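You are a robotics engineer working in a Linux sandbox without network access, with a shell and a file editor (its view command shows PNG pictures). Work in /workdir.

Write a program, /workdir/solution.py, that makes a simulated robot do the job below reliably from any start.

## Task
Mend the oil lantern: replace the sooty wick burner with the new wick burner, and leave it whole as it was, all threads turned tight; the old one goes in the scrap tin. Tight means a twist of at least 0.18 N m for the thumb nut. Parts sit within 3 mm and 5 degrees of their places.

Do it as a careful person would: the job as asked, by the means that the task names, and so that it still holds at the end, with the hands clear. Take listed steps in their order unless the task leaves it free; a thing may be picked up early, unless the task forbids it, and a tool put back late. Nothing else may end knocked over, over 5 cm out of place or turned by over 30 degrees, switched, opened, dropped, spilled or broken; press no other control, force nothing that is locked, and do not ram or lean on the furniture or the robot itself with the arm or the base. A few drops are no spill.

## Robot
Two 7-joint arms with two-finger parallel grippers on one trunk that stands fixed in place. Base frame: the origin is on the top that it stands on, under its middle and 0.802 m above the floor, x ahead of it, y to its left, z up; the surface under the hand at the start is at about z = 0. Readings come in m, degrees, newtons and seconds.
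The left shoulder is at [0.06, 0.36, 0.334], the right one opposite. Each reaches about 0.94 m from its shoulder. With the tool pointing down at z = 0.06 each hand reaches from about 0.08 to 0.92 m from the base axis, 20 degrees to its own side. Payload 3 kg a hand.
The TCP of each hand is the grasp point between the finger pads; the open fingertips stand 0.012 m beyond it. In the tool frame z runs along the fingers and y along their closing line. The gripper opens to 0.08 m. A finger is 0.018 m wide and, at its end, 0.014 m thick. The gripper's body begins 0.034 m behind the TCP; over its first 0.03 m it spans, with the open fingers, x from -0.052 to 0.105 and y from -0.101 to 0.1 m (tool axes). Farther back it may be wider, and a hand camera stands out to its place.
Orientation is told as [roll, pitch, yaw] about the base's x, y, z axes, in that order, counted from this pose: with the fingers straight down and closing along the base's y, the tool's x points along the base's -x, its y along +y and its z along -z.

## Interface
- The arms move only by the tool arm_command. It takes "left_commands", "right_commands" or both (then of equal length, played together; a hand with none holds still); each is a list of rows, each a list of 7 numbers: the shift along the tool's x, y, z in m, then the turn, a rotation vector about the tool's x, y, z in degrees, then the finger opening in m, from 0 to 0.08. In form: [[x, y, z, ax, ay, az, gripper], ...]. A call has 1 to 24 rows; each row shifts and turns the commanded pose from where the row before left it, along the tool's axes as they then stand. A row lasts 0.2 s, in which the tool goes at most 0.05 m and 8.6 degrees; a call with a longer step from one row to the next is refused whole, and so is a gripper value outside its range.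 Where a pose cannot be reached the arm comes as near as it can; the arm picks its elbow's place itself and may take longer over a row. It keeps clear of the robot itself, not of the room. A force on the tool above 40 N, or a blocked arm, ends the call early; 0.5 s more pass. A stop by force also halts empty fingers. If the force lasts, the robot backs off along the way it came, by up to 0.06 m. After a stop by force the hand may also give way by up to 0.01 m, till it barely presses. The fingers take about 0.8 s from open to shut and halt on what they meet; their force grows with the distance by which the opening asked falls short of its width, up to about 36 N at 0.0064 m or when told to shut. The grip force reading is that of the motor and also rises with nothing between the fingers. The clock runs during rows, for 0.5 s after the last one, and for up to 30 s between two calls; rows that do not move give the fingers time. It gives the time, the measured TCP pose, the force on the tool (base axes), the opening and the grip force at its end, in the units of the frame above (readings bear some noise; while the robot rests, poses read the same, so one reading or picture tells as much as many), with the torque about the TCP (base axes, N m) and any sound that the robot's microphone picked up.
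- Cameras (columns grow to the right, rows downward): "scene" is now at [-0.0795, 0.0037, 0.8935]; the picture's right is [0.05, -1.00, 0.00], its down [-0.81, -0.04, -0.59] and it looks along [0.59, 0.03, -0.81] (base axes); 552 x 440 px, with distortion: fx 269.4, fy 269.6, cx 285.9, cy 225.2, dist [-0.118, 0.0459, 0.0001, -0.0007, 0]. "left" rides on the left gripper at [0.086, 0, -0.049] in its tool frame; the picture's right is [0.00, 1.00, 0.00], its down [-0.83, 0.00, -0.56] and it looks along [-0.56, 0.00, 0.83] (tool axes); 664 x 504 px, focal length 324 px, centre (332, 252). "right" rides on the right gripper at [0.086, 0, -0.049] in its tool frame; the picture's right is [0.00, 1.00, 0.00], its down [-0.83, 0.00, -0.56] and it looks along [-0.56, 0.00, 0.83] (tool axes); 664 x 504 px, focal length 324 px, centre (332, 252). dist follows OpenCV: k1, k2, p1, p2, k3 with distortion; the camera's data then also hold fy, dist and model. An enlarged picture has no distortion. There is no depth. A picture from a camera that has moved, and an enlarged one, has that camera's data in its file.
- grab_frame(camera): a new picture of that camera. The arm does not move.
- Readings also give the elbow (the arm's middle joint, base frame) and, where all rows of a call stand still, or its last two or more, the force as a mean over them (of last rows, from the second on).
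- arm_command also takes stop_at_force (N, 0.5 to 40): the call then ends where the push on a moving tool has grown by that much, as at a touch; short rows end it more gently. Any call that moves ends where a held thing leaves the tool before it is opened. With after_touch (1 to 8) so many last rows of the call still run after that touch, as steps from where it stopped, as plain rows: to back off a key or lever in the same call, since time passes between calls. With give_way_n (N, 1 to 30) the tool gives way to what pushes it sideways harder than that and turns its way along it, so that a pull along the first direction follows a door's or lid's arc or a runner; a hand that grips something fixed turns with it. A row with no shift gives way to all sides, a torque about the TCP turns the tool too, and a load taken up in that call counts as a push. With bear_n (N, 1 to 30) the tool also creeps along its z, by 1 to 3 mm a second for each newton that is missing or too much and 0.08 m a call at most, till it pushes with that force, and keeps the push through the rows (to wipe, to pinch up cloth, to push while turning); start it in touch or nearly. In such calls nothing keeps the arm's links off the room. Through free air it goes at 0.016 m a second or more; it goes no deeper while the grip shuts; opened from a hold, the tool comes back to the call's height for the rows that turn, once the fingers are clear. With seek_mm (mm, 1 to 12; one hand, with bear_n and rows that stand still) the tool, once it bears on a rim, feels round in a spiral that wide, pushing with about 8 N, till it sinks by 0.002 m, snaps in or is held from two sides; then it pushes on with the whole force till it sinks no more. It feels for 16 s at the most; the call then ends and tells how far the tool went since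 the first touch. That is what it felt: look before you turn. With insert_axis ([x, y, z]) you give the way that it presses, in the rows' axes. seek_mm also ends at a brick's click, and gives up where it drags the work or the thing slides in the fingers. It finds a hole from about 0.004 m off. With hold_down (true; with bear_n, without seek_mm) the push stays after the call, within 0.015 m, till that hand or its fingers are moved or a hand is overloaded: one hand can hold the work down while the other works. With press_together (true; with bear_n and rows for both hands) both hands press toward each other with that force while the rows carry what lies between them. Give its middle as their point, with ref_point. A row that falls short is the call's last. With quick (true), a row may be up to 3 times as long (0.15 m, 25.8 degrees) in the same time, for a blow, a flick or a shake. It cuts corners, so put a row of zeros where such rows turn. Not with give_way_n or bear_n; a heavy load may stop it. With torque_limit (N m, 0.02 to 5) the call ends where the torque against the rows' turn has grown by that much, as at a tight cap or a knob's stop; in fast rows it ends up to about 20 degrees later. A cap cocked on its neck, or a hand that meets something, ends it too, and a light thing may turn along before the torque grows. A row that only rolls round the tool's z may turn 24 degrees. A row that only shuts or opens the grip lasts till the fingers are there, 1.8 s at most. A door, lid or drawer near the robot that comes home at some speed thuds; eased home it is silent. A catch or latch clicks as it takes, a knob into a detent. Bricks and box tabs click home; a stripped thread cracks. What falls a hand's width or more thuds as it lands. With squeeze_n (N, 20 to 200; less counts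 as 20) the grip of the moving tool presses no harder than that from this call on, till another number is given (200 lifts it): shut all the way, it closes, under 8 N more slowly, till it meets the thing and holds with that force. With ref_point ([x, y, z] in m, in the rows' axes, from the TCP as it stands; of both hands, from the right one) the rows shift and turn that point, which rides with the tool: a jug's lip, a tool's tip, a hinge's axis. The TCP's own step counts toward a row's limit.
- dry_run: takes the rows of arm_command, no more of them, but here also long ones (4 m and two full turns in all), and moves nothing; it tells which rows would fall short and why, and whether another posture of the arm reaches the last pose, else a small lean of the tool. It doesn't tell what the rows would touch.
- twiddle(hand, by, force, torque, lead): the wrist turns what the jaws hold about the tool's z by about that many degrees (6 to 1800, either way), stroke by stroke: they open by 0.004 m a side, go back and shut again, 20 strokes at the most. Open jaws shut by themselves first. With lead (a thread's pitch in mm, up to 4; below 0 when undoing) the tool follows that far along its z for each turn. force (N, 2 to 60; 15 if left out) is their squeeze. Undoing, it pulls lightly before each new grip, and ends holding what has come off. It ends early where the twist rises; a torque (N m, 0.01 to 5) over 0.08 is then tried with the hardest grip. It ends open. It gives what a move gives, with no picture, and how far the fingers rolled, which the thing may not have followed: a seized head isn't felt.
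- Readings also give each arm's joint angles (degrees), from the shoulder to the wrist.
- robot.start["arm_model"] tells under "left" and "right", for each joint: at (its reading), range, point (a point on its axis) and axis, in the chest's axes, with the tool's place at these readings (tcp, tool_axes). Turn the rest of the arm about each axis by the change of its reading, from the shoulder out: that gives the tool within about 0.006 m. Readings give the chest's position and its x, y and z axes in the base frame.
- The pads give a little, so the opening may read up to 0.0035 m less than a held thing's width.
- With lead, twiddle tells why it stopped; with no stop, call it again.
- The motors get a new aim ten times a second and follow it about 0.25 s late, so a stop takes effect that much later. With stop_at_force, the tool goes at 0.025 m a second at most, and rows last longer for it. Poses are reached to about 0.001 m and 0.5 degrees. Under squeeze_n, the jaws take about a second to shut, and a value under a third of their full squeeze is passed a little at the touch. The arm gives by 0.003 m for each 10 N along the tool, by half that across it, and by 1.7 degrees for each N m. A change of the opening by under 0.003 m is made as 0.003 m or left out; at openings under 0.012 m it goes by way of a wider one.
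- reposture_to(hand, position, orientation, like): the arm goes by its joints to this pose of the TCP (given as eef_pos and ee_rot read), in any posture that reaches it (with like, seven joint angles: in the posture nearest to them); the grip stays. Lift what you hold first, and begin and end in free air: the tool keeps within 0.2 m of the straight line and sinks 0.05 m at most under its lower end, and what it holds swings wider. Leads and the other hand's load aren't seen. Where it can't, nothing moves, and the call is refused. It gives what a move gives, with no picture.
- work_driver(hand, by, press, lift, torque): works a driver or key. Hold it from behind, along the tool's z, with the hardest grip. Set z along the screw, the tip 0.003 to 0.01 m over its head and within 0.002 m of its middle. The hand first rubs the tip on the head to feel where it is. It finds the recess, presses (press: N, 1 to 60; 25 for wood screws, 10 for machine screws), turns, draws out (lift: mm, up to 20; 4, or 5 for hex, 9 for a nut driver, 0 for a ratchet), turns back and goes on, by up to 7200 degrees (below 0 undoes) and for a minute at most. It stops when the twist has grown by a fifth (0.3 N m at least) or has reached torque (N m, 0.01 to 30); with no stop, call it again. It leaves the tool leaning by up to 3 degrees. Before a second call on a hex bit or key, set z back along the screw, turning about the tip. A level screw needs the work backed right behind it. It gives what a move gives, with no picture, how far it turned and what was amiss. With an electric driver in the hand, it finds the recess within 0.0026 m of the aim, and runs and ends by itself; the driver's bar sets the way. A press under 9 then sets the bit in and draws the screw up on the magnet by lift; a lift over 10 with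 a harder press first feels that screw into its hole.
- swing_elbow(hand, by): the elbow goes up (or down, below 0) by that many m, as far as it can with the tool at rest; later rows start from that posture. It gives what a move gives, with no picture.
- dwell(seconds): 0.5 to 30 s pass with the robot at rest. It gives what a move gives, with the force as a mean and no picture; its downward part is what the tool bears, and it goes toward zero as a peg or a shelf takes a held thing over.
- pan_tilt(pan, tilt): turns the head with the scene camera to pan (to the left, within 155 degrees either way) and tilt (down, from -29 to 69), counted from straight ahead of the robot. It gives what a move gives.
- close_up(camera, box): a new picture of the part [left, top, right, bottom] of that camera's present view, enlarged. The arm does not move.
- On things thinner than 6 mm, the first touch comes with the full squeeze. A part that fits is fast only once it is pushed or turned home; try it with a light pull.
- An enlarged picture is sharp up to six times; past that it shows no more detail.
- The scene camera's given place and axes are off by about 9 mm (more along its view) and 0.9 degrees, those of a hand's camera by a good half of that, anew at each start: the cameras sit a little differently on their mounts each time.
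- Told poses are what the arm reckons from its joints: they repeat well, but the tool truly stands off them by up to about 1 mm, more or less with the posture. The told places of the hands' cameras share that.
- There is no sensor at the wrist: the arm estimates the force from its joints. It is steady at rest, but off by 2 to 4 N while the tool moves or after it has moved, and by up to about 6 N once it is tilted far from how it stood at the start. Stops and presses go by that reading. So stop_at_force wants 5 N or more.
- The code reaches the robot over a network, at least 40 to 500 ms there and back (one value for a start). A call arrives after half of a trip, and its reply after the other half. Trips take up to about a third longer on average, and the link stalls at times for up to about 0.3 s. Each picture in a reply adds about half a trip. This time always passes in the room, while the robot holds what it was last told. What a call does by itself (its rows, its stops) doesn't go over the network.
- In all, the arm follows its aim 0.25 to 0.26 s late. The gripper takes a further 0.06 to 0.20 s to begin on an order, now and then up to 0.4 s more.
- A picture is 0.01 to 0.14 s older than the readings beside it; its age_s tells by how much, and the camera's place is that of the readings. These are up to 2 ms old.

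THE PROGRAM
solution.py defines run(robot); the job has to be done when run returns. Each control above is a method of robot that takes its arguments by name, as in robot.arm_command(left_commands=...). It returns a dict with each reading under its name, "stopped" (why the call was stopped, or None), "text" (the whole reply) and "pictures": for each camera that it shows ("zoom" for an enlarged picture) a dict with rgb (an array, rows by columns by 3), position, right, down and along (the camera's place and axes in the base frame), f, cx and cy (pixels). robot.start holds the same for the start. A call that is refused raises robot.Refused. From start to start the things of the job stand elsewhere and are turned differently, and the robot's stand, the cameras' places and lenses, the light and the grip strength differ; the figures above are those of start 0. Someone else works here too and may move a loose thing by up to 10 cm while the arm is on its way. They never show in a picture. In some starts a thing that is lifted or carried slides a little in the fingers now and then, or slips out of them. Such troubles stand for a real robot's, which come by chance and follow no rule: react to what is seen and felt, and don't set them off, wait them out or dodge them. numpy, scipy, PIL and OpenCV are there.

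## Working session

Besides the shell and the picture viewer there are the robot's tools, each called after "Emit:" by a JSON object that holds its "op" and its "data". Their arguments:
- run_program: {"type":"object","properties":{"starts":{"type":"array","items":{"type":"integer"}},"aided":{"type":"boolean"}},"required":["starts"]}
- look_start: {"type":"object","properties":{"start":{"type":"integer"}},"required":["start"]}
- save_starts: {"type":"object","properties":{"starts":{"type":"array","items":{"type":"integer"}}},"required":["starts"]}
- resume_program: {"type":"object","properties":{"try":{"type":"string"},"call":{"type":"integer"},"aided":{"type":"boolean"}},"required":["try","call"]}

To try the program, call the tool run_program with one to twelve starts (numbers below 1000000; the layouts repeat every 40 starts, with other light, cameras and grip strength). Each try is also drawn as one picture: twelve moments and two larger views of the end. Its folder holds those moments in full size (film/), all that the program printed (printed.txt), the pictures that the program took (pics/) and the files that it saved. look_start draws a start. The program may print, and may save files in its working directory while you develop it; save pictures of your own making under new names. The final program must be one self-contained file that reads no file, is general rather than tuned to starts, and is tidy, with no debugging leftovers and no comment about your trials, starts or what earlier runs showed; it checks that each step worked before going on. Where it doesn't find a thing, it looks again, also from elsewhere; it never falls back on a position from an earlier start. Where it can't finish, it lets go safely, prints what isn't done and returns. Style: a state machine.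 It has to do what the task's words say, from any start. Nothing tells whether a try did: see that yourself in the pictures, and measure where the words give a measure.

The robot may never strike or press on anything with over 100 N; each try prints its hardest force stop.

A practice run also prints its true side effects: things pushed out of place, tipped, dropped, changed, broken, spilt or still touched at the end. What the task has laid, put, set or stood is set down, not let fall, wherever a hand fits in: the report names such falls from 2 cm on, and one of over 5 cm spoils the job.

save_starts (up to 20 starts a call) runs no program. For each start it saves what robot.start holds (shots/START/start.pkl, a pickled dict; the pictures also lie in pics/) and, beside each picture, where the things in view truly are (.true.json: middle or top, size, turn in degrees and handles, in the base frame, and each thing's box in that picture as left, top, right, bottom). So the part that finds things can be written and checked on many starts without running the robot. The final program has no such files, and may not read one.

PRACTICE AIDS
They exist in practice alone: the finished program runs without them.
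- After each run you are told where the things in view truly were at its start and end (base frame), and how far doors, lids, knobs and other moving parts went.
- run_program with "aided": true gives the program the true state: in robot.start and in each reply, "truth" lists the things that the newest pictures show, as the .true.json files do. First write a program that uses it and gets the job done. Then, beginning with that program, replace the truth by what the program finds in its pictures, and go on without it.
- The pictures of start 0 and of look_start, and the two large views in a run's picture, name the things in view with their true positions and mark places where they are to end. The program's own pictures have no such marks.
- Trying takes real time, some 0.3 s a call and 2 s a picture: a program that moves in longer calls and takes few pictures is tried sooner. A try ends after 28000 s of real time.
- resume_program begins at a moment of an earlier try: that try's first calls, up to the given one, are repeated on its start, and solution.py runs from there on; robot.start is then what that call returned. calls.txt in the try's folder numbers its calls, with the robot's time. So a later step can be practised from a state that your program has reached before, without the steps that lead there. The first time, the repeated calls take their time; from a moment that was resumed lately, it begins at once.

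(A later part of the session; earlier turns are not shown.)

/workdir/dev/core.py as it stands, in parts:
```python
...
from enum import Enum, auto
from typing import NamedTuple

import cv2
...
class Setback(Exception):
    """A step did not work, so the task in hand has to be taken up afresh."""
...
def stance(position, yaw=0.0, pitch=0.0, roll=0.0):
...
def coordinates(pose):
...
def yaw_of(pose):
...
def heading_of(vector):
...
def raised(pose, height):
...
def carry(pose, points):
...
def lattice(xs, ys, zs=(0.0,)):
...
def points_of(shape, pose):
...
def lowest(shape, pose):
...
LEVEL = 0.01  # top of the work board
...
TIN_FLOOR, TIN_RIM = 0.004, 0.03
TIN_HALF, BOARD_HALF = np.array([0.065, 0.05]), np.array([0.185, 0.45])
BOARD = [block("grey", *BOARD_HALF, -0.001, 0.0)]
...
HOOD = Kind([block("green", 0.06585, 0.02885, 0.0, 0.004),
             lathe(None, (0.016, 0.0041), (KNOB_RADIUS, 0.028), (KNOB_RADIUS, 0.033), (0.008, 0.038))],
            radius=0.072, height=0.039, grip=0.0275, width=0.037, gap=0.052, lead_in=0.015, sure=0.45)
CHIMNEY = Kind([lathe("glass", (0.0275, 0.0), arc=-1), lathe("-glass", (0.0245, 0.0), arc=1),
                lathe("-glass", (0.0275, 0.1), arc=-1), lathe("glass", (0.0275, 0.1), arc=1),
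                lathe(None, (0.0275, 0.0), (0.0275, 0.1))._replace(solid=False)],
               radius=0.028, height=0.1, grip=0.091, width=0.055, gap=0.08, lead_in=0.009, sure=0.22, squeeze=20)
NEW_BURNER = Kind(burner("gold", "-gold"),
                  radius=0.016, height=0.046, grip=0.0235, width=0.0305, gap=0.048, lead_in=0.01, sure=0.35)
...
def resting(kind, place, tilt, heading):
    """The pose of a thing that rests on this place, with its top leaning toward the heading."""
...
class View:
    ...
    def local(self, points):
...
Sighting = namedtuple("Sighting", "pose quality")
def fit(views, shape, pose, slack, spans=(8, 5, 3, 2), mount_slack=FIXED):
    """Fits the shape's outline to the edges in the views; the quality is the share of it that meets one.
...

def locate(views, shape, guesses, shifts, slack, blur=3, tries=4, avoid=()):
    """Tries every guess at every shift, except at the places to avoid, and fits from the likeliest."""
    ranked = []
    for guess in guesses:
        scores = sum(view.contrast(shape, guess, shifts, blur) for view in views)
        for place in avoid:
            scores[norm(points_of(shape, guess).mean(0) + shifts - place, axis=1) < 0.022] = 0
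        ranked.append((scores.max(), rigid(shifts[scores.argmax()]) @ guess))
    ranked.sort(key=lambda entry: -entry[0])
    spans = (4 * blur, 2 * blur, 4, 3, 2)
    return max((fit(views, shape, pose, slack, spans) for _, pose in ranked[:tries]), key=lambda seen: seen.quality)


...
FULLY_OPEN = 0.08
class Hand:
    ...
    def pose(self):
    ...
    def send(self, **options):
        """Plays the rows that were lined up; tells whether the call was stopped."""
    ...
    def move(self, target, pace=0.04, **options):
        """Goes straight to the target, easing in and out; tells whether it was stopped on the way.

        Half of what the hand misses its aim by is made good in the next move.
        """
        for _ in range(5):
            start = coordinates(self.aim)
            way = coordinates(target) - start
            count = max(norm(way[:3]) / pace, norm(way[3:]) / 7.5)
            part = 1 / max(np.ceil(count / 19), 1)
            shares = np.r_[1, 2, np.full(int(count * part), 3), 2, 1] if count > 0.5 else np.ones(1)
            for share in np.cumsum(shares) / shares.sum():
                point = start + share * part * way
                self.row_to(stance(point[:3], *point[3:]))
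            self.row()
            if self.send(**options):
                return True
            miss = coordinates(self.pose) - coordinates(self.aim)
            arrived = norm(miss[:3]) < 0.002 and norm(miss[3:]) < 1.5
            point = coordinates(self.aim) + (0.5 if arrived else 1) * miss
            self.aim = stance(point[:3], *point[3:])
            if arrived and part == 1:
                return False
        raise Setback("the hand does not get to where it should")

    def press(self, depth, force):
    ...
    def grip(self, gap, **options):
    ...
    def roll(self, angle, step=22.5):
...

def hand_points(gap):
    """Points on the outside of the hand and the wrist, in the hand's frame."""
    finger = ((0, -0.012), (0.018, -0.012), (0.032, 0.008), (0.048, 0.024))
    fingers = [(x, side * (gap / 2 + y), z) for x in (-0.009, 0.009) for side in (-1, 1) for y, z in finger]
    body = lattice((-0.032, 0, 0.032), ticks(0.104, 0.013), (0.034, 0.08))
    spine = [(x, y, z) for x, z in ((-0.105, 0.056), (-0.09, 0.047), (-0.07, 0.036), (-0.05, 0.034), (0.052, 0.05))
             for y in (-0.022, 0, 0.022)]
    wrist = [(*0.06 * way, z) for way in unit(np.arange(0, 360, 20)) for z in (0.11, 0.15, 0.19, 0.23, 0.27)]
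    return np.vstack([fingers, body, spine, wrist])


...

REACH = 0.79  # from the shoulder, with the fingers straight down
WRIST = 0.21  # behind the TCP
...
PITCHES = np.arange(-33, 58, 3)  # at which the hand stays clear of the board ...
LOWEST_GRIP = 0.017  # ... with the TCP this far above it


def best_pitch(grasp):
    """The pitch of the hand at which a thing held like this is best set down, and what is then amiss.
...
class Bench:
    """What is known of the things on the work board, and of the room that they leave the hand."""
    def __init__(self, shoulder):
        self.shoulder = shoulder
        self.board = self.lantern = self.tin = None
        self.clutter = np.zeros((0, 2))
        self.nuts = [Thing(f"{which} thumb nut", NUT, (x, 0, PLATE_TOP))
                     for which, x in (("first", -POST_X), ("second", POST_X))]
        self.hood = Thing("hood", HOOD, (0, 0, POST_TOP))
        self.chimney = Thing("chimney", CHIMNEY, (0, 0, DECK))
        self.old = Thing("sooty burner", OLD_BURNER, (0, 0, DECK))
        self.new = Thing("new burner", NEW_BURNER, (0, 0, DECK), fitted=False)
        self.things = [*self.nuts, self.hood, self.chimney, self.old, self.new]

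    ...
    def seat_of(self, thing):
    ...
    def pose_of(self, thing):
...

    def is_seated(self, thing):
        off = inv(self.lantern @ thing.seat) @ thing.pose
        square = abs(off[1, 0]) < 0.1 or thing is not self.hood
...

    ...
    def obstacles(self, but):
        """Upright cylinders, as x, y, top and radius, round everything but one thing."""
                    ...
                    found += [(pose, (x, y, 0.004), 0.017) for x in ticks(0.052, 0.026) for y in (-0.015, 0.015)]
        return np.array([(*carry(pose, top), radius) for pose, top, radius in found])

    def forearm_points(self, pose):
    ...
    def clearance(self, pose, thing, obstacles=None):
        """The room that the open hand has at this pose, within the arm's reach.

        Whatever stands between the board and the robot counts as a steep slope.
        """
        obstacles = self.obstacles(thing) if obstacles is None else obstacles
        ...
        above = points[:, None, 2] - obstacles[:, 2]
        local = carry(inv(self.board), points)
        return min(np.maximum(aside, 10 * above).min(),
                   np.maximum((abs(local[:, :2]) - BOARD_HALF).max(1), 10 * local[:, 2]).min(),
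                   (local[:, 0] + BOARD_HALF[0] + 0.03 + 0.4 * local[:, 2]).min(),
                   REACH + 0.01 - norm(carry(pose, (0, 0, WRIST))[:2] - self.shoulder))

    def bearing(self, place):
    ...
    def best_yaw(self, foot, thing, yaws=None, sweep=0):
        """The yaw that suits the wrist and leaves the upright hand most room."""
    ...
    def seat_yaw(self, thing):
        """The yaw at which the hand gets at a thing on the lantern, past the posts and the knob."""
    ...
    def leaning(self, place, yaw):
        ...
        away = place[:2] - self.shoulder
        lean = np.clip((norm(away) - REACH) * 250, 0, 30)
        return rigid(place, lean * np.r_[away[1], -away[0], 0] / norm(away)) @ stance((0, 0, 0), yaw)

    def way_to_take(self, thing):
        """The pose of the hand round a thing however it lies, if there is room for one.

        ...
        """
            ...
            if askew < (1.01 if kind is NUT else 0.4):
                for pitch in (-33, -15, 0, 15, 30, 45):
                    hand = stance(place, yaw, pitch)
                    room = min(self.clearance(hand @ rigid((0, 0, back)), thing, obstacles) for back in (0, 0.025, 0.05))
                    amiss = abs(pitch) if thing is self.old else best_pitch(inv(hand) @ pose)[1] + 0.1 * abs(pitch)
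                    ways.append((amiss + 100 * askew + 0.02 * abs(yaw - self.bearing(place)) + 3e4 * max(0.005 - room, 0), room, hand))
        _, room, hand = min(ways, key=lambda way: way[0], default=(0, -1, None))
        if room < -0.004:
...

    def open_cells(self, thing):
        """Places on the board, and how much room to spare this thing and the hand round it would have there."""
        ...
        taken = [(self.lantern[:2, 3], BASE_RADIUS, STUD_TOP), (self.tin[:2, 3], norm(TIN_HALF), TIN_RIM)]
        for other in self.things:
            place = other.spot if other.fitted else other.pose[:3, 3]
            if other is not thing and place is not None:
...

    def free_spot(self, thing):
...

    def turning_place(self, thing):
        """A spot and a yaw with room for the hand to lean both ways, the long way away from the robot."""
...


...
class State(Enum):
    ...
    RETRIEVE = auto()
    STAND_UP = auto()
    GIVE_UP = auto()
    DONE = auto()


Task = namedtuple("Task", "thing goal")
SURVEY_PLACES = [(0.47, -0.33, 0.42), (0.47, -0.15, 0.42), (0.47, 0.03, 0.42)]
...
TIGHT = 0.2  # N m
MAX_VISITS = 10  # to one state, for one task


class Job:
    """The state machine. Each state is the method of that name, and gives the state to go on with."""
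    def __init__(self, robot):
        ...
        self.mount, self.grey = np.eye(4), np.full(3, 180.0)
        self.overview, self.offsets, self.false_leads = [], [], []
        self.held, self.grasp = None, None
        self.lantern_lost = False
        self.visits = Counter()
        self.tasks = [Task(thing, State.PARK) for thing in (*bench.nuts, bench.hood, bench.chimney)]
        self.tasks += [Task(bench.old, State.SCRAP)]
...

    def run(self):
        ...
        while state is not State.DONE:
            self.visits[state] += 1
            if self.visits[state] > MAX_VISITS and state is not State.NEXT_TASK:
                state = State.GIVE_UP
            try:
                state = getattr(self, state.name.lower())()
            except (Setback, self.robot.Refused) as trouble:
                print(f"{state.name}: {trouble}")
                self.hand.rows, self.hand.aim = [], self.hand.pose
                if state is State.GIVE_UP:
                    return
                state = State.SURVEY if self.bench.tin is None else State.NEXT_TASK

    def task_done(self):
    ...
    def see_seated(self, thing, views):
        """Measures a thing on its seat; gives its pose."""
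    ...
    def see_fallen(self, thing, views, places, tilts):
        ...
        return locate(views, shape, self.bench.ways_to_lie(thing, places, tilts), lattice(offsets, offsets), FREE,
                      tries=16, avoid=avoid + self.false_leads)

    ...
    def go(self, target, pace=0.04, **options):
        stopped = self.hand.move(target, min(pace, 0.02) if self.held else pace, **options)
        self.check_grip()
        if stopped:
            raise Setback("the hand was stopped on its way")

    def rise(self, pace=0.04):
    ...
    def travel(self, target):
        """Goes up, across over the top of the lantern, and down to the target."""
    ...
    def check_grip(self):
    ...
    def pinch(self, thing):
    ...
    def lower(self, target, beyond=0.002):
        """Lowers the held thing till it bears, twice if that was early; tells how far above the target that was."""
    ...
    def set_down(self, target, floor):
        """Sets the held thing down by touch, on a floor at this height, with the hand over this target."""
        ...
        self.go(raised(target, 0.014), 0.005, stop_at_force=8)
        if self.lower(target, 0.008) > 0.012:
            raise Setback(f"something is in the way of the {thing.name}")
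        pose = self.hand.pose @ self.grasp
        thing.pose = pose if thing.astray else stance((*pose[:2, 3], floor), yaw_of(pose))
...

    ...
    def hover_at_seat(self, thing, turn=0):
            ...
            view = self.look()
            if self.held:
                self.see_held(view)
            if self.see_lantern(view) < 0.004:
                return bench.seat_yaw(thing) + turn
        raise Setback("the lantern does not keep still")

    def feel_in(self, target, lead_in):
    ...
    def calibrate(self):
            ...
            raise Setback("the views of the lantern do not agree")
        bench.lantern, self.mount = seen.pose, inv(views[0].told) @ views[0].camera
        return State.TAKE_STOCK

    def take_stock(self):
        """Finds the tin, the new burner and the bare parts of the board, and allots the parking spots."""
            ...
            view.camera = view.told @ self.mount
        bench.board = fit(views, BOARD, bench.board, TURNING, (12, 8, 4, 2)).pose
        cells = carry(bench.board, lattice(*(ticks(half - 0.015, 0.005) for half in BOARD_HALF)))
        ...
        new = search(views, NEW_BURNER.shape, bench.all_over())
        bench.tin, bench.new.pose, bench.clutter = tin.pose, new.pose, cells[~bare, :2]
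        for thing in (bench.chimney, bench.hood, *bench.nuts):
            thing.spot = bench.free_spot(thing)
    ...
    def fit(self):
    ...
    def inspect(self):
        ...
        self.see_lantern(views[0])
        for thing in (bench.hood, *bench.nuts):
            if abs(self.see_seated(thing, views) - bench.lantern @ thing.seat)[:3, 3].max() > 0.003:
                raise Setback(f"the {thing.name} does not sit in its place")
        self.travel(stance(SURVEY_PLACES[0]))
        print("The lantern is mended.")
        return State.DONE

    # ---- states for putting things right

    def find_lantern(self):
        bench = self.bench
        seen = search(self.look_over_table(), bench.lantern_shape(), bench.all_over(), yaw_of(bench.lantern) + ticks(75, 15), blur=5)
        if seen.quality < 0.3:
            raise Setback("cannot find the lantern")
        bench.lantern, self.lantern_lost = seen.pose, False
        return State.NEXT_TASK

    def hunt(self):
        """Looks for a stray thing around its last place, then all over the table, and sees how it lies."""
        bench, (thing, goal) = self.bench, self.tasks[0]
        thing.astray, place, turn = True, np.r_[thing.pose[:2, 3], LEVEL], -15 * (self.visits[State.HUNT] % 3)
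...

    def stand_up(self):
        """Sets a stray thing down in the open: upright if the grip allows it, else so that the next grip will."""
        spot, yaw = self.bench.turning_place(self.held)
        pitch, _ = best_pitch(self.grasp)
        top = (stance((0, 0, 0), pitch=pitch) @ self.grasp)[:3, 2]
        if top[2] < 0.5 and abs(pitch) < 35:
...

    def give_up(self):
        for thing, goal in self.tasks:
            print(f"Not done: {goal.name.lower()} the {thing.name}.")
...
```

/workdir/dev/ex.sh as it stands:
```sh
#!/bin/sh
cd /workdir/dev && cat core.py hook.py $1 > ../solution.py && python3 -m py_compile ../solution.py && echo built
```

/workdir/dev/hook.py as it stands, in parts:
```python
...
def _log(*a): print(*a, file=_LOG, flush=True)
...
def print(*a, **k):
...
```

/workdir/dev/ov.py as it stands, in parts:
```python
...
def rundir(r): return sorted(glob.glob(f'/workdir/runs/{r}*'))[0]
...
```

```bash
cd /workdir/dev; cp core.py core_031.py; python3 - <<'E'
s=open('core.py').read()
def rep(a,b,n=1):
    global s
    assert s.count(a)==n,(a,s.count(a)); s=s.replace(a,b)
# A: plausibility
rep('''def locate(views, shape, guesses, shifts, slack, blur=3, tries=4, avoid=()):
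    """Tries every guess at every shift, except at the places to avoid, and fits from the likeliest."""
''','''def locate(views, shape, guesses, shifts, slack, blur=3, tries=4, avoid=(), credible=lambda pose: True):
    """Tries every guess at every shift, except at the places to avoid, and fits from the likeliest."""
''')
rep('''    spans = (4 * blur, 2 * blur, 4, 3, 2)
    return max((fit(views, shape, pose, slack, spans) for _, pose in ranked[:tries]), key=lambda seen: seen.quality)
''','''    fits = [fit(views, shape, pose, slack, (4 * blur, 2 * blur, 4, 3, 2)) for _, pose in ranked[:tries]]
    return max((Sighting(pose, quality * credible(pose)) for pose, quality in fits), key=lambda seen: seen.quality)
''')
rep('''                      tries=16, avoid=avoid + self.false_leads)''','''                      tries=24, avoid=avoid + self.false_leads, credible=lambda pose: self.bench.could_rest(thing, pose))''')
rep('''    def is_seated(self, thing):''','''    def could_rest(self, thing, pose):
        """Whether a thing at this pose would neither be sunk in what bears it nor float."""
        middle, bottom = points_of(thing.kind.shape, pose).mean(0), lowest(thing.kind.shape, pose)
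        floor = LEVEL * (abs(carry(inv(self.board), middle)[:2]) < BOARD_HALF - 0.02).all()
        return bottom > floor - 0.004 and (bottom < LEVEL + TIN_RIM or norm((middle - self.lantern[:3, 3])[:2]) < 0.08)

    def is_seated(self, thing):''')
# B: stock taking
rep('''        bench.lantern, self.mount = seen.pose, inv(views[0].told) @ views[0].camera
''','''        bench.lantern, self.mount = seen.pose, inv(views[0].told) @ views[0].camera
        self.first_yaw = yaw_of(seen.pose)
        self.overview += views
''')
rep('''        bench.board = fit(views, BOARD,''','''        bench.board = fit(views[:len(SURVEY_PLACES)], BOARD,''')
rep('''        bench.tin, bench.new.pose, bench.clutter = tin.pose, new.pose, cells[~bare, :2]
''','''        bench.tin, bench.new.pose, bench.new.astray = tin.pose, new.pose, new.quality < NEW_BURNER.sure
        if not bench.new.astray:
            bare |= norm(cells - new.pose[:3, 3], axis=1) < NEW_BURNER.radius + 0.006
        bench.clutter = cells[~bare, :2]
''')
rep('''        self.lantern_lost = False
        self.visits = Counter()
''','''        self.first_yaw, self.lantern_lost = None, False
        self.visits, self.setbacks = Counter(), 0
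''')
# C: reach
rep('''REACH = 0.79  # from the shoulder, with the fingers straight down''','''REACH = 0.77  # from the shoulder, with the fingers straight down and the elbow well up''')
rep('''(norm(away) - REACH) * 250''','''(norm(away) - REACH + 0.01) * 250''')
# D, E: room
rep('''        self.clutter = np.zeros((0, 2))
''','''        self.clutter = np.zeros((0, 2))  # places on the board that are not bare
        self.blocked = []  # poses that the hand did not get to
''')
rep('''        return np.array([(*carry(pose, top), radius) for pose, top, radius in found])
''','''        near = norm(self.clutter - self.pose_of(but)[:2, 3], axis=1) < 0.07
        return np.array([(*carry(pose, top), radius) for pose, top, radius in found]
                        + [(x, y, CLUTTER_TOP, 0.0035) for x, y in self.clutter[near]])
''')
rep('''LOWEST_GRIP = 0.017  # ... with the TCP this far above it
''','''LOWEST_GRIP = 0.017  # ... with the TCP this far above it
CLUTTER_TOP = LEVEL + 0.011
AIRSPACE = BOARD_HALF + (0.14, 0.08)  # over and round the board, free of furniture
''')
rep('''        Whatever stands between the board and the robot counts as a steep slope.
''','''        Whatever stands between the board and the robot counts as a steep slope. Beyond the board's
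        airspace, and where the hand was stopped before, there is little room.
''')
rep('''        local = carry(inv(self.board), points)
        return min(np.maximum(aside, 10 * above).min(),
''','''        local = carry(inv(self.board), points)
        inside = (AIRSPACE - abs(np.c_[local[:, 0].clip(0), local[:, 1]])).min()
        marks = lattice((-0.1, 0), (-0.05, 0.05), (0, WRIST))
        return min(np.maximum(aside, 10 * above).min(), 0.005 + max(inside, 0.05 * inside),
                   *(0.1 * abs(carry(pose, marks) - carry(other, marks)).max() - 0.003 for other in self.blocked),
''')
rep('''                for pitch in (-33, -15, 0, 15, 30, 45):
                    hand = stance(place, yaw, pitch)
''','''                for pitch, lift in product((-33, -15, 0, 15, 30, 45), (0, 0.008)):
                    hand = stance(place + (0, 0, lift), yaw, pitch)
''')
rep('''                    ways.append((amiss + 100 * askew + 0.02 * abs(yaw - self.bearing(place)) + 3e4 * max(0.005 - room, 0), room, hand))
''','''                    amiss += 100 * askew + 0.02 * abs(yaw - self.bearing(place)) + 3e3 * lift
                    ways.append((amiss + 3e4 * max(0.005 - room, 0), room, hand))
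''')
rep('''from typing import NamedTuple
''','''from itertools import product
from typing import NamedTuple
''')
rep('''        for other in self.things:
            place = other.spot''','''        taken += [(pose[:2, 3], 0.02, 0) for pose in self.blocked]
        for other in self.things:
            place = other.spot''')
rep('''        stopped = self.hand.move(target, min(pace, 0.02) if self.held else pace, **options)
        self.check_grip()
        if stopped:
            raise Setback("the hand was stopped on its way")
''','''        """Goes straight to the target; where it is stopped, it backs away along the way it came."""
        start = self.hand.aim
        stopped = self.hand.move(target, min(pace, 0.02) if self.held else pace, **options)
        self.check_grip()
        if stopped:
            self.bench.blocked.append(target)
            self.hand.move(start, 0.01)
            raise Setback("the hand was stopped on its way")
''')
rep('''        if self.lower(target, 0.008) > 0.012:
''','''        if self.lower(target, 0.008) > 0.012:
            self.bench.blocked.append(target)
''')
rep('''        self.false_leads = []
        return State.NEXT_TASK
''','''        self.false_leads, self.bench.blocked = [], []
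        return State.NEXT_TASK
''')
# F, G
rep('''    STAND_UP = auto()
    GIVE_UP = auto()
''','''    STAND_UP = auto()
    TURN_BACK = auto()
    GIVE_UP = auto()
    WITHDRAW = auto()
''')
rep('''MAX_VISITS = 10  # to one state, for one task
''','''MAX_VISITS = 10  # to one state, for one task
MAX_SETBACKS = 40
''')
rep('''            self.visits[state] += 1
            if self.visits[state] > MAX_VISITS and state is not State.NEXT_TASK:
                state = State.GIVE_UP
            try:
                state = getattr(self, state.name.lower())()
            except (Setback, self.robot.Refused) as trouble:
                print(f"{state.name}: {trouble}")
                self.hand.rows, self.hand.aim = [], self.hand.pose
                if state is State.GIVE_UP:
                    return
                state = State.SURVEY if self.bench.tin is None else State.NEXT_TASK
''','''            self.visits[state] += state is not State.NEXT_TASK
            if self.visits[state] > MAX_VISITS:
                state = State.DONE if state is State.WITHDRAW else State.GIVE_UP
                continue
            try:
                state = getattr(self, state.name.lower())()
            except (Setback, self.robot.Refused) as trouble:
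                print(f"{state.name}: {trouble}")
                state = self.after_setback(state)

    def after_setback(self, state):
        self.hand.rows, self.hand.aim = [], self.hand.pose
        self.setbacks += 1
        if state is State.WITHDRAW:
            return state
        if self.setbacks > MAX_SETBACKS:
            return State.GIVE_UP
        return State.SURVEY if self.bench.tin is None else State.NEXT_TASK
''')
rep('''        for thing in (bench.hood, *bench.nuts):
            if abs(self.see_seated(thing, views) - bench.lantern @ thing.seat)[:3, 3].max() > 0.003:
                raise Setback(f"the {thing.name} does not sit in its place")
        self.travel(stance(SURVEY_PLACES[0]))
        print("The lantern is mended.")
        return State.DONE
''','''        for thing in (bench.hood, *bench.nuts):
            self.tasks.append(Task(thing, State.FIT))
            if abs(self.see_seated(thing, views) - bench.lantern @ thing.seat)[:3, 3].max() > 0.003:
                raise Setback(f"the {thing.name} does not sit in its place")
            self.tasks.pop()
        if abs(yaw_of(bench.lantern) - self.first_yaw) > 15:
            return State.TURN_BACK
        print("The lantern is mended.")
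        return State.WITHDRAW

    def withdraw(self):
        """Sets down what the hand still holds, and takes the hand out of the way."""
        if self.held:
            spot = self.bench.free_spot(self.held)
            self.set_down(stance(spot, self.bench.best_yaw(spot, self.held)), LEVEL)
        if self.hand.gap == 0:
            self.hand.grip(min(self.hand.width + 0.012, FULLY_OPEN))
        self.travel(stance(SURVEY_PLACES[0]))
        return State.DONE
''')
rep('''    def give_up(self):
''','''    def turn_back(self):
        """Turns the whole lantern back by its knob, after the work on the nuts has dragged it round."""
        bench, turn = self.bench, self.first_yaw - yaw_of(self.bench.lantern)
        knob = stance(bench.seat_of(bench.hood)[:3, 3] + (0, 0, HOOD.grip), bench.seat_yaw(bench.nuts[0]))
        self.hand.grip(HOOD.gap)
        self.travel(raised(knob, 0.04))
        self.go(knob, 0.005, stop_at_force=8)
        self.pinch(bench.hood)
        self.hand.roll(np.clip(turn, -40, 40), 2)
        self.hand.send()
        self.hand.grip(HOOD.gap)
        return State.FIND_LANTERN

    def give_up(self):
''')
rep('''        if self.held:
            self.set_down(stance(self.bench.free_spot(self.held), 0, best_pitch(self.grasp)[0]), LEVEL)
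        self.hand.grip(max(self.hand.gap, self.hand.width + 0.012) if self.hand.width < 0.068 else FULLY_OPEN)
        self.travel(stance(SURVEY_PLACES[0]))
        return State.DONE
''','''        return State.WITHDRAW
''')
open('core.py','w').write(s)
E
cat > t8.py <<'E'
from ov import *
import time
def load(r,call):
    S=pickle.load(open(rundir(r)+'/snaps.pkl','rb'))
    d=S[call];b=Bench(np.zeros(2));vars(b).update(d['bench'])
    for t,x in zip(b.things,d['things']): vars(t).update(x)
    return b
if __name__=='__main__':
    b=load('031_start21',283);t=time.time();h=b.way_to_take(b.new);print(coordinates(h),b.clearance(h,b.new),time.time()-t, np.sum(norm(b.clutter-(.657,-.346),axis=1)<.03))
    for d in sorted(glob.glob('/workdir/runs/031*')):
        r=d.split('/')[-1];b=load(r,24)
        for t in b.things: t.spot=None
        out=[]
        for t in (b.chimney,b.hood,*b.nuts):
            t.spot=b.free_spot(t);out.append(b.open_cells(t)[1].max())
        # all parked
        for t in (b.chimney,b.hood,*b.nuts): t.pose=stance(t.spot);t.fitted=False
        tp=[]
        for t in (b.nuts[0],b.new,b.chimney):
            spot,yaw=b.turning_place(t);place=spot+(0,0,t.kind.grip)
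            tp.append((np.round(spot[:2],2),round(yaw),[round(1000*b.clearance(stance(place,yaw,p),t)) for p in PITCHES[[0,-1]]]))
        print(r,np.round(out,3),tp)
E
python3 t8.py
```

```text
[ 0.6496 -0.3157  0.0347 24.9649  0.      0.    ] 0.009367144889522585 0.9956271648406982 25
031_start13 [0.047 0.023 0.032 0.032] [(array([ 0.58, -0.56]), -21, [20, 5]), (array([ 0.58, -0.56]), -21, [24, 5]), (array([ 0.71, -0.27]), -52, [35, 24])]
031_start14 [0.047 0.017 0.022 0.022] [(array([ 0.55, -0.5 ]), -76, [-1, -1]), (array([ 0.76, -0.33]), -88, [26, 12]), (array([0.54, 0.08]), -47, [25, 47])]
031_start15 [0.083 0.039 0.045 0.045] [(array([ 0.74, -0.47]), -99, [20, 3]), (array([ 0.76, -0.31]), -86, [23, 54]), (array([0.68, 0.03]), -58, [39, 27])]
031_start16 [0.046 0.023 0.051 0.051] [(array([0.61, 0.12]), -49, [20, 6]), (array([0.59, 0.13]), -47, [44, 22]), (array([0.54, 0.15]), -44, [23, 59])]
031_start17 [0.046 0.025 0.052 0.052] [(array([ 0.67, -0.44]), -37, [20, 4]), (array([ 0.65, -0.43]), -37, [23, 20]), (array([ 0.62, -0.49]), -13, [42, 25])]
031_start18 [0.053 0.013 0.045 0.045] [(array([ 0.61, -0.54]), -48, [8, 2]), (array([ 0.58, -0.53]), -18, [22, 42]), (array([ 0.5 , -0.21]), -71, [30, 78])]
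031_start19 [0.083 0.016 0.047 0.047] [(array([0.49, 0.05]), -46, [-4, 0]), (array([0.49, 0.04]), -47, [-1, 7]), (array([ 0.5 , -0.31]), -83, [63, 64])]
031_start20 [0.049 0.028 0.032 0.032] [(array([ 0.77, -0.44]), -97, [4, 6]), (array([ 0.72, -0.42]), -65, [26, 19]), (array([ 0.55, -0.31]), -84, [36, 54])]
031_start21 [0.047 0.018 0.018 0.011] [(array([ 0.49, -0.4 ]), -95, [-1, -2]), (array([ 0.71, -0.42]), -65, [25, 19]), (array([ 0.7 , -0.25]), -50, [66, 21])]
031_start22 [0.079 0.033 0.032 0.032] [(array([ 0.75, -0.48]), -100, [20, 0]), (array([ 0.76, -0.3 ]), -85, [16, 35]), (array([ 0.56, -0.24]), -76, [24, 83])]
031_start23 [0.066 0.039 0.098 0.098] [(array([ 0.65, -0.47]), -11, [20, 6]), (array([ 0.61, -0.44]), -38, [16, 33]), (array([ 0.61, -0.52]), -16, [27, 21])]
031_start24 [0.06  0.039 0.036 0.036] [(array([ 0.75, -0.55]), -105, [-3, 1]), (array([ 0.75, -0.56]), -106, [0, 0]), (array([ 0.55, -0.01]), -54, [39, 80])]
```

```bash
cd /workdir/dev; python3 - <<'E'
s=open('core.py').read()
def rep(a,b,n=1):
    global s
    assert s.count(a)==n,(a,s.count(a)); s=s.replace(a,b)
a=s.index('    def turning_place(self, thing):'); b=s.index('# ----',a)
s=s[:a]+'''    def way_to_stand(self, thing, grasp):
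        """The pose of the hand that sets a stray thing down in the open.

        The thing comes upright if this grip allows it, else it is laid with room for a grip that will.
        """
        pitch = best_pitch(grasp)[0]
        top = (stance((0, 0, 0), pitch=pitch) @ grasp)[:3, 2]
        leans = [(0, pitch)] + [(heading_of(-top), PITCHES[0])] * int(top[2] < 0.5)
        cells, room = self.open_cells(thing)
        obstacles, ways = self.obstacles(thing), []
        for index in np.argsort(-room)[:1200:13]:
            place, bearing = cells[index] + (0, 0, thing.kind.grip + 0.002), self.bearing(cells[index])
            for turn in np.arange(-90, 91 if abs(pitch) > 35 else 181, 30):
                spare = min(self.clearance(stance(place, bearing + turn + aside, lean), thing, obstacles) for aside, lean in leans)
                in_range = (turn + leans[-1][0] + 100) % 360 < 290
                merit = in_range + min(spare, 0.02) + 0.3 * min(room[index], 0.03) - 1e-5 * abs(turn)
                ways.append((merit, stance(place, bearing + turn, pitch)))
        return max(ways, key=lambda way: way[0])[1]


'''+s[b:]
a=s.index('    def stand_up(self):'); b=s.index('    def turn_back',a)
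s=s[:a]+'''    def stand_up(self):
        self.set_down(self.bench.way_to_stand(self.held, self.grasp), LEVEL)
        return State.HUNT

'''+s[b:]
rep('''        raise Setback("the hand does not get to where it should")
''','''        return True
''')
rep('''tells whether it was stopped on the way.''','''tells whether it fell short.''')
rep('''def hand_points(gap):''','''@lru_cache
def hand_points(gap):''')
rep('''from itertools import product
''','''from functools import lru_cache
from itertools import product
''')
open('core.py','w').write(s)
E
cat > t9.py <<'E'
from t8 import *
for d in sorted(glob.glob('/workdir/runs/031*')):
    r=d.split('/')[-1];b=load(r,24)
    for t in b.things: t.spot=None
    for t in (b.chimney,b.hood,*b.nuts): t.spot=b.free_spot(t)
    for t in (b.chimney,b.hood,*b.nuts): t.pose=stance(t.spot);t.fitted=False
    tp=[];t0=time.time()
    for t,tilt,p in ((b.nuts[0],180,-33),(b.nuts[0],90,-33),(b.new,90,-15),(b.chimney,90,-33)):
        pose=resting(t.kind,(0,0,0),tilt,180 if p==-33 else 0);place=carry(pose,(0,0,t.kind.grip));place[2]=max(place[2],.017)
        g=inv(stance(place,0,p))@pose
        h=b.way_to_stand(t,g);c=coordinates(h)
        tp.append(f"({c[0]:.2f},{c[1]:.2f}) t{c[3]-b.bearing(c):.0f} p{c[4]:.0f} c{1000*b.clearance(h,t):.0f}")
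    print(r[4:],' | '.join(tp),f'{time.time()-t0:.0f}s')
E
python3 t9.py
```

```text
start13 (0.50,0.06) t30 p57 c12 | (0.72,-0.33) t60 p57 c20 | (0.71,-0.55) t90 p-15 c20 | (0.71,-0.27) t-60 p57 c24 6s
start14 (0.55,-0.50) t90 p57 c-0 | (0.55,-0.50) t60 p57 c7 | (0.54,-0.26) t-60 p-15 c18 | (0.54,-0.01) t-30 p57 c27 6s
start15 (0.73,-0.46) t90 p57 c26 | (0.73,-0.52) t90 p57 c26 | (0.73,-0.52) t90 p-15 c49 | (0.74,-0.52) t90 p57 c55 6s
start16 (0.58,0.13) t-90 p57 c16 | (0.58,0.13) t-90 p57 c16 | (0.54,0.15) t-60 p-15 c23 | (0.54,0.15) t-90 p57 c59 5s
start17 (0.63,-0.48) t30 p57 c25 | (0.63,-0.48) t30 p57 c25 | (0.67,-0.44) t0 p-15 c79 | (0.67,-0.46) t60 p57 c43 5s
start18 (0.60,-0.53) t0 p57 c16 | (0.60,-0.53) t0 p57 c16 | (0.58,-0.53) t0 p-15 c52 | (0.49,-0.54) t30 p57 c63 7s
start19 (0.49,0.05) t30 p57 c16 | (0.49,0.05) t-30 p57 c20 | (0.49,0.04) t-30 p-15 c21 | (0.50,-0.31) t0 p57 c41 7s
start20 (0.76,-0.54) t90 p57 c26 | (0.76,-0.54) t90 p57 c26 | (0.76,-0.55) t90 p-15 c30 | (0.76,-0.55) t90 p57 c38 6s
start21 (0.71,-0.40) t-60 p57 c10 | (0.49,-0.28) t30 p57 c8 | (0.49,-0.38) t-90 p-15 c21 | (0.70,-0.25) t-60 p57 c21 4s
start22 (0.76,-0.39) t90 p57 c26 | (0.75,-0.48) t90 p57 c26 | (0.74,-0.49) t90 p-15 c29 | (0.75,-0.49) t90 p57 c57 6s
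start23 (0.64,-0.47) t30 p57 c26 | (0.60,-0.46) t0 p57 c26 | (0.66,-0.46) t0 p-15 c75 | (0.54,-0.50) t0 p57 c41 7s
start24 (0.75,-0.55) t90 p57 c26 | (0.75,-0.55) t90 p57 c26 | (0.75,-0.56) t150 p-15 c18 | (0.55,-0.01) t-60 p57 c68 6s
```

```bash
cd /workdir/dev; cat > inj.py <<'E'

# ======== test drops ========
_PLAN = None
def _plan(s):
    rng = np.random.default_rng(int(abs(s.robot.start['right_eef_pos'][0]) * 1e4) + _SEED)
    picks = rng.choice(_TASKS, _COUNT, replace=False)
    return {int(10 - k): (rng.uniform(*_SHARE), rng.random() < _TUMBLE, rng.choice([-1, 1]) * rng.uniform(35, 55)) for k in picks}
_go = Job.go
def _go2(s, target, pace=0.04, **o):
    global _PLAN
    if _PLAN is None: _PLAN = _plan(s); _log('plan', _PLAN)
    far = norm((target - s.hand.aim)[:2, 3]) > 0.1
    if s.held and far and len(s.tasks) in _PLAN:
        share, tumble, pitch = _PLAN.pop(len(s.tasks))
        c = coordinates(s.hand.aim); c += share * (coordinates(target) - c)
        _go(s, stance(c[:3], *c[3:]))
        if tumble and s.held: _go(s, stance(c[:3] + (0, 0, 0.02), c[3], pitch * (0.6 if s.held.kind is CHIMNEY else 1)))
        s.hand.grip(min(s.held.kind.gap + 0.01, 0.08)); s.hand.grip(0.0)
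        if tumble: s.hand.move(stance(c[:3] + (0, 0, 0.02), *c[3:]))
        _log('TESTDROP', s.held.name, tumble)
        s.check_grip()
    return _go(s, target, pace, **o)
Job.go = _go2
_SEED, _COUNT, _TASKS, _SHARE, _TUMBLE = 0, 3, [0, 1, 2, 4, 5, 7, 8, 9], (0.3, 0.7), 0.7
E
./ex.sh inj.py
```

```text
built
```

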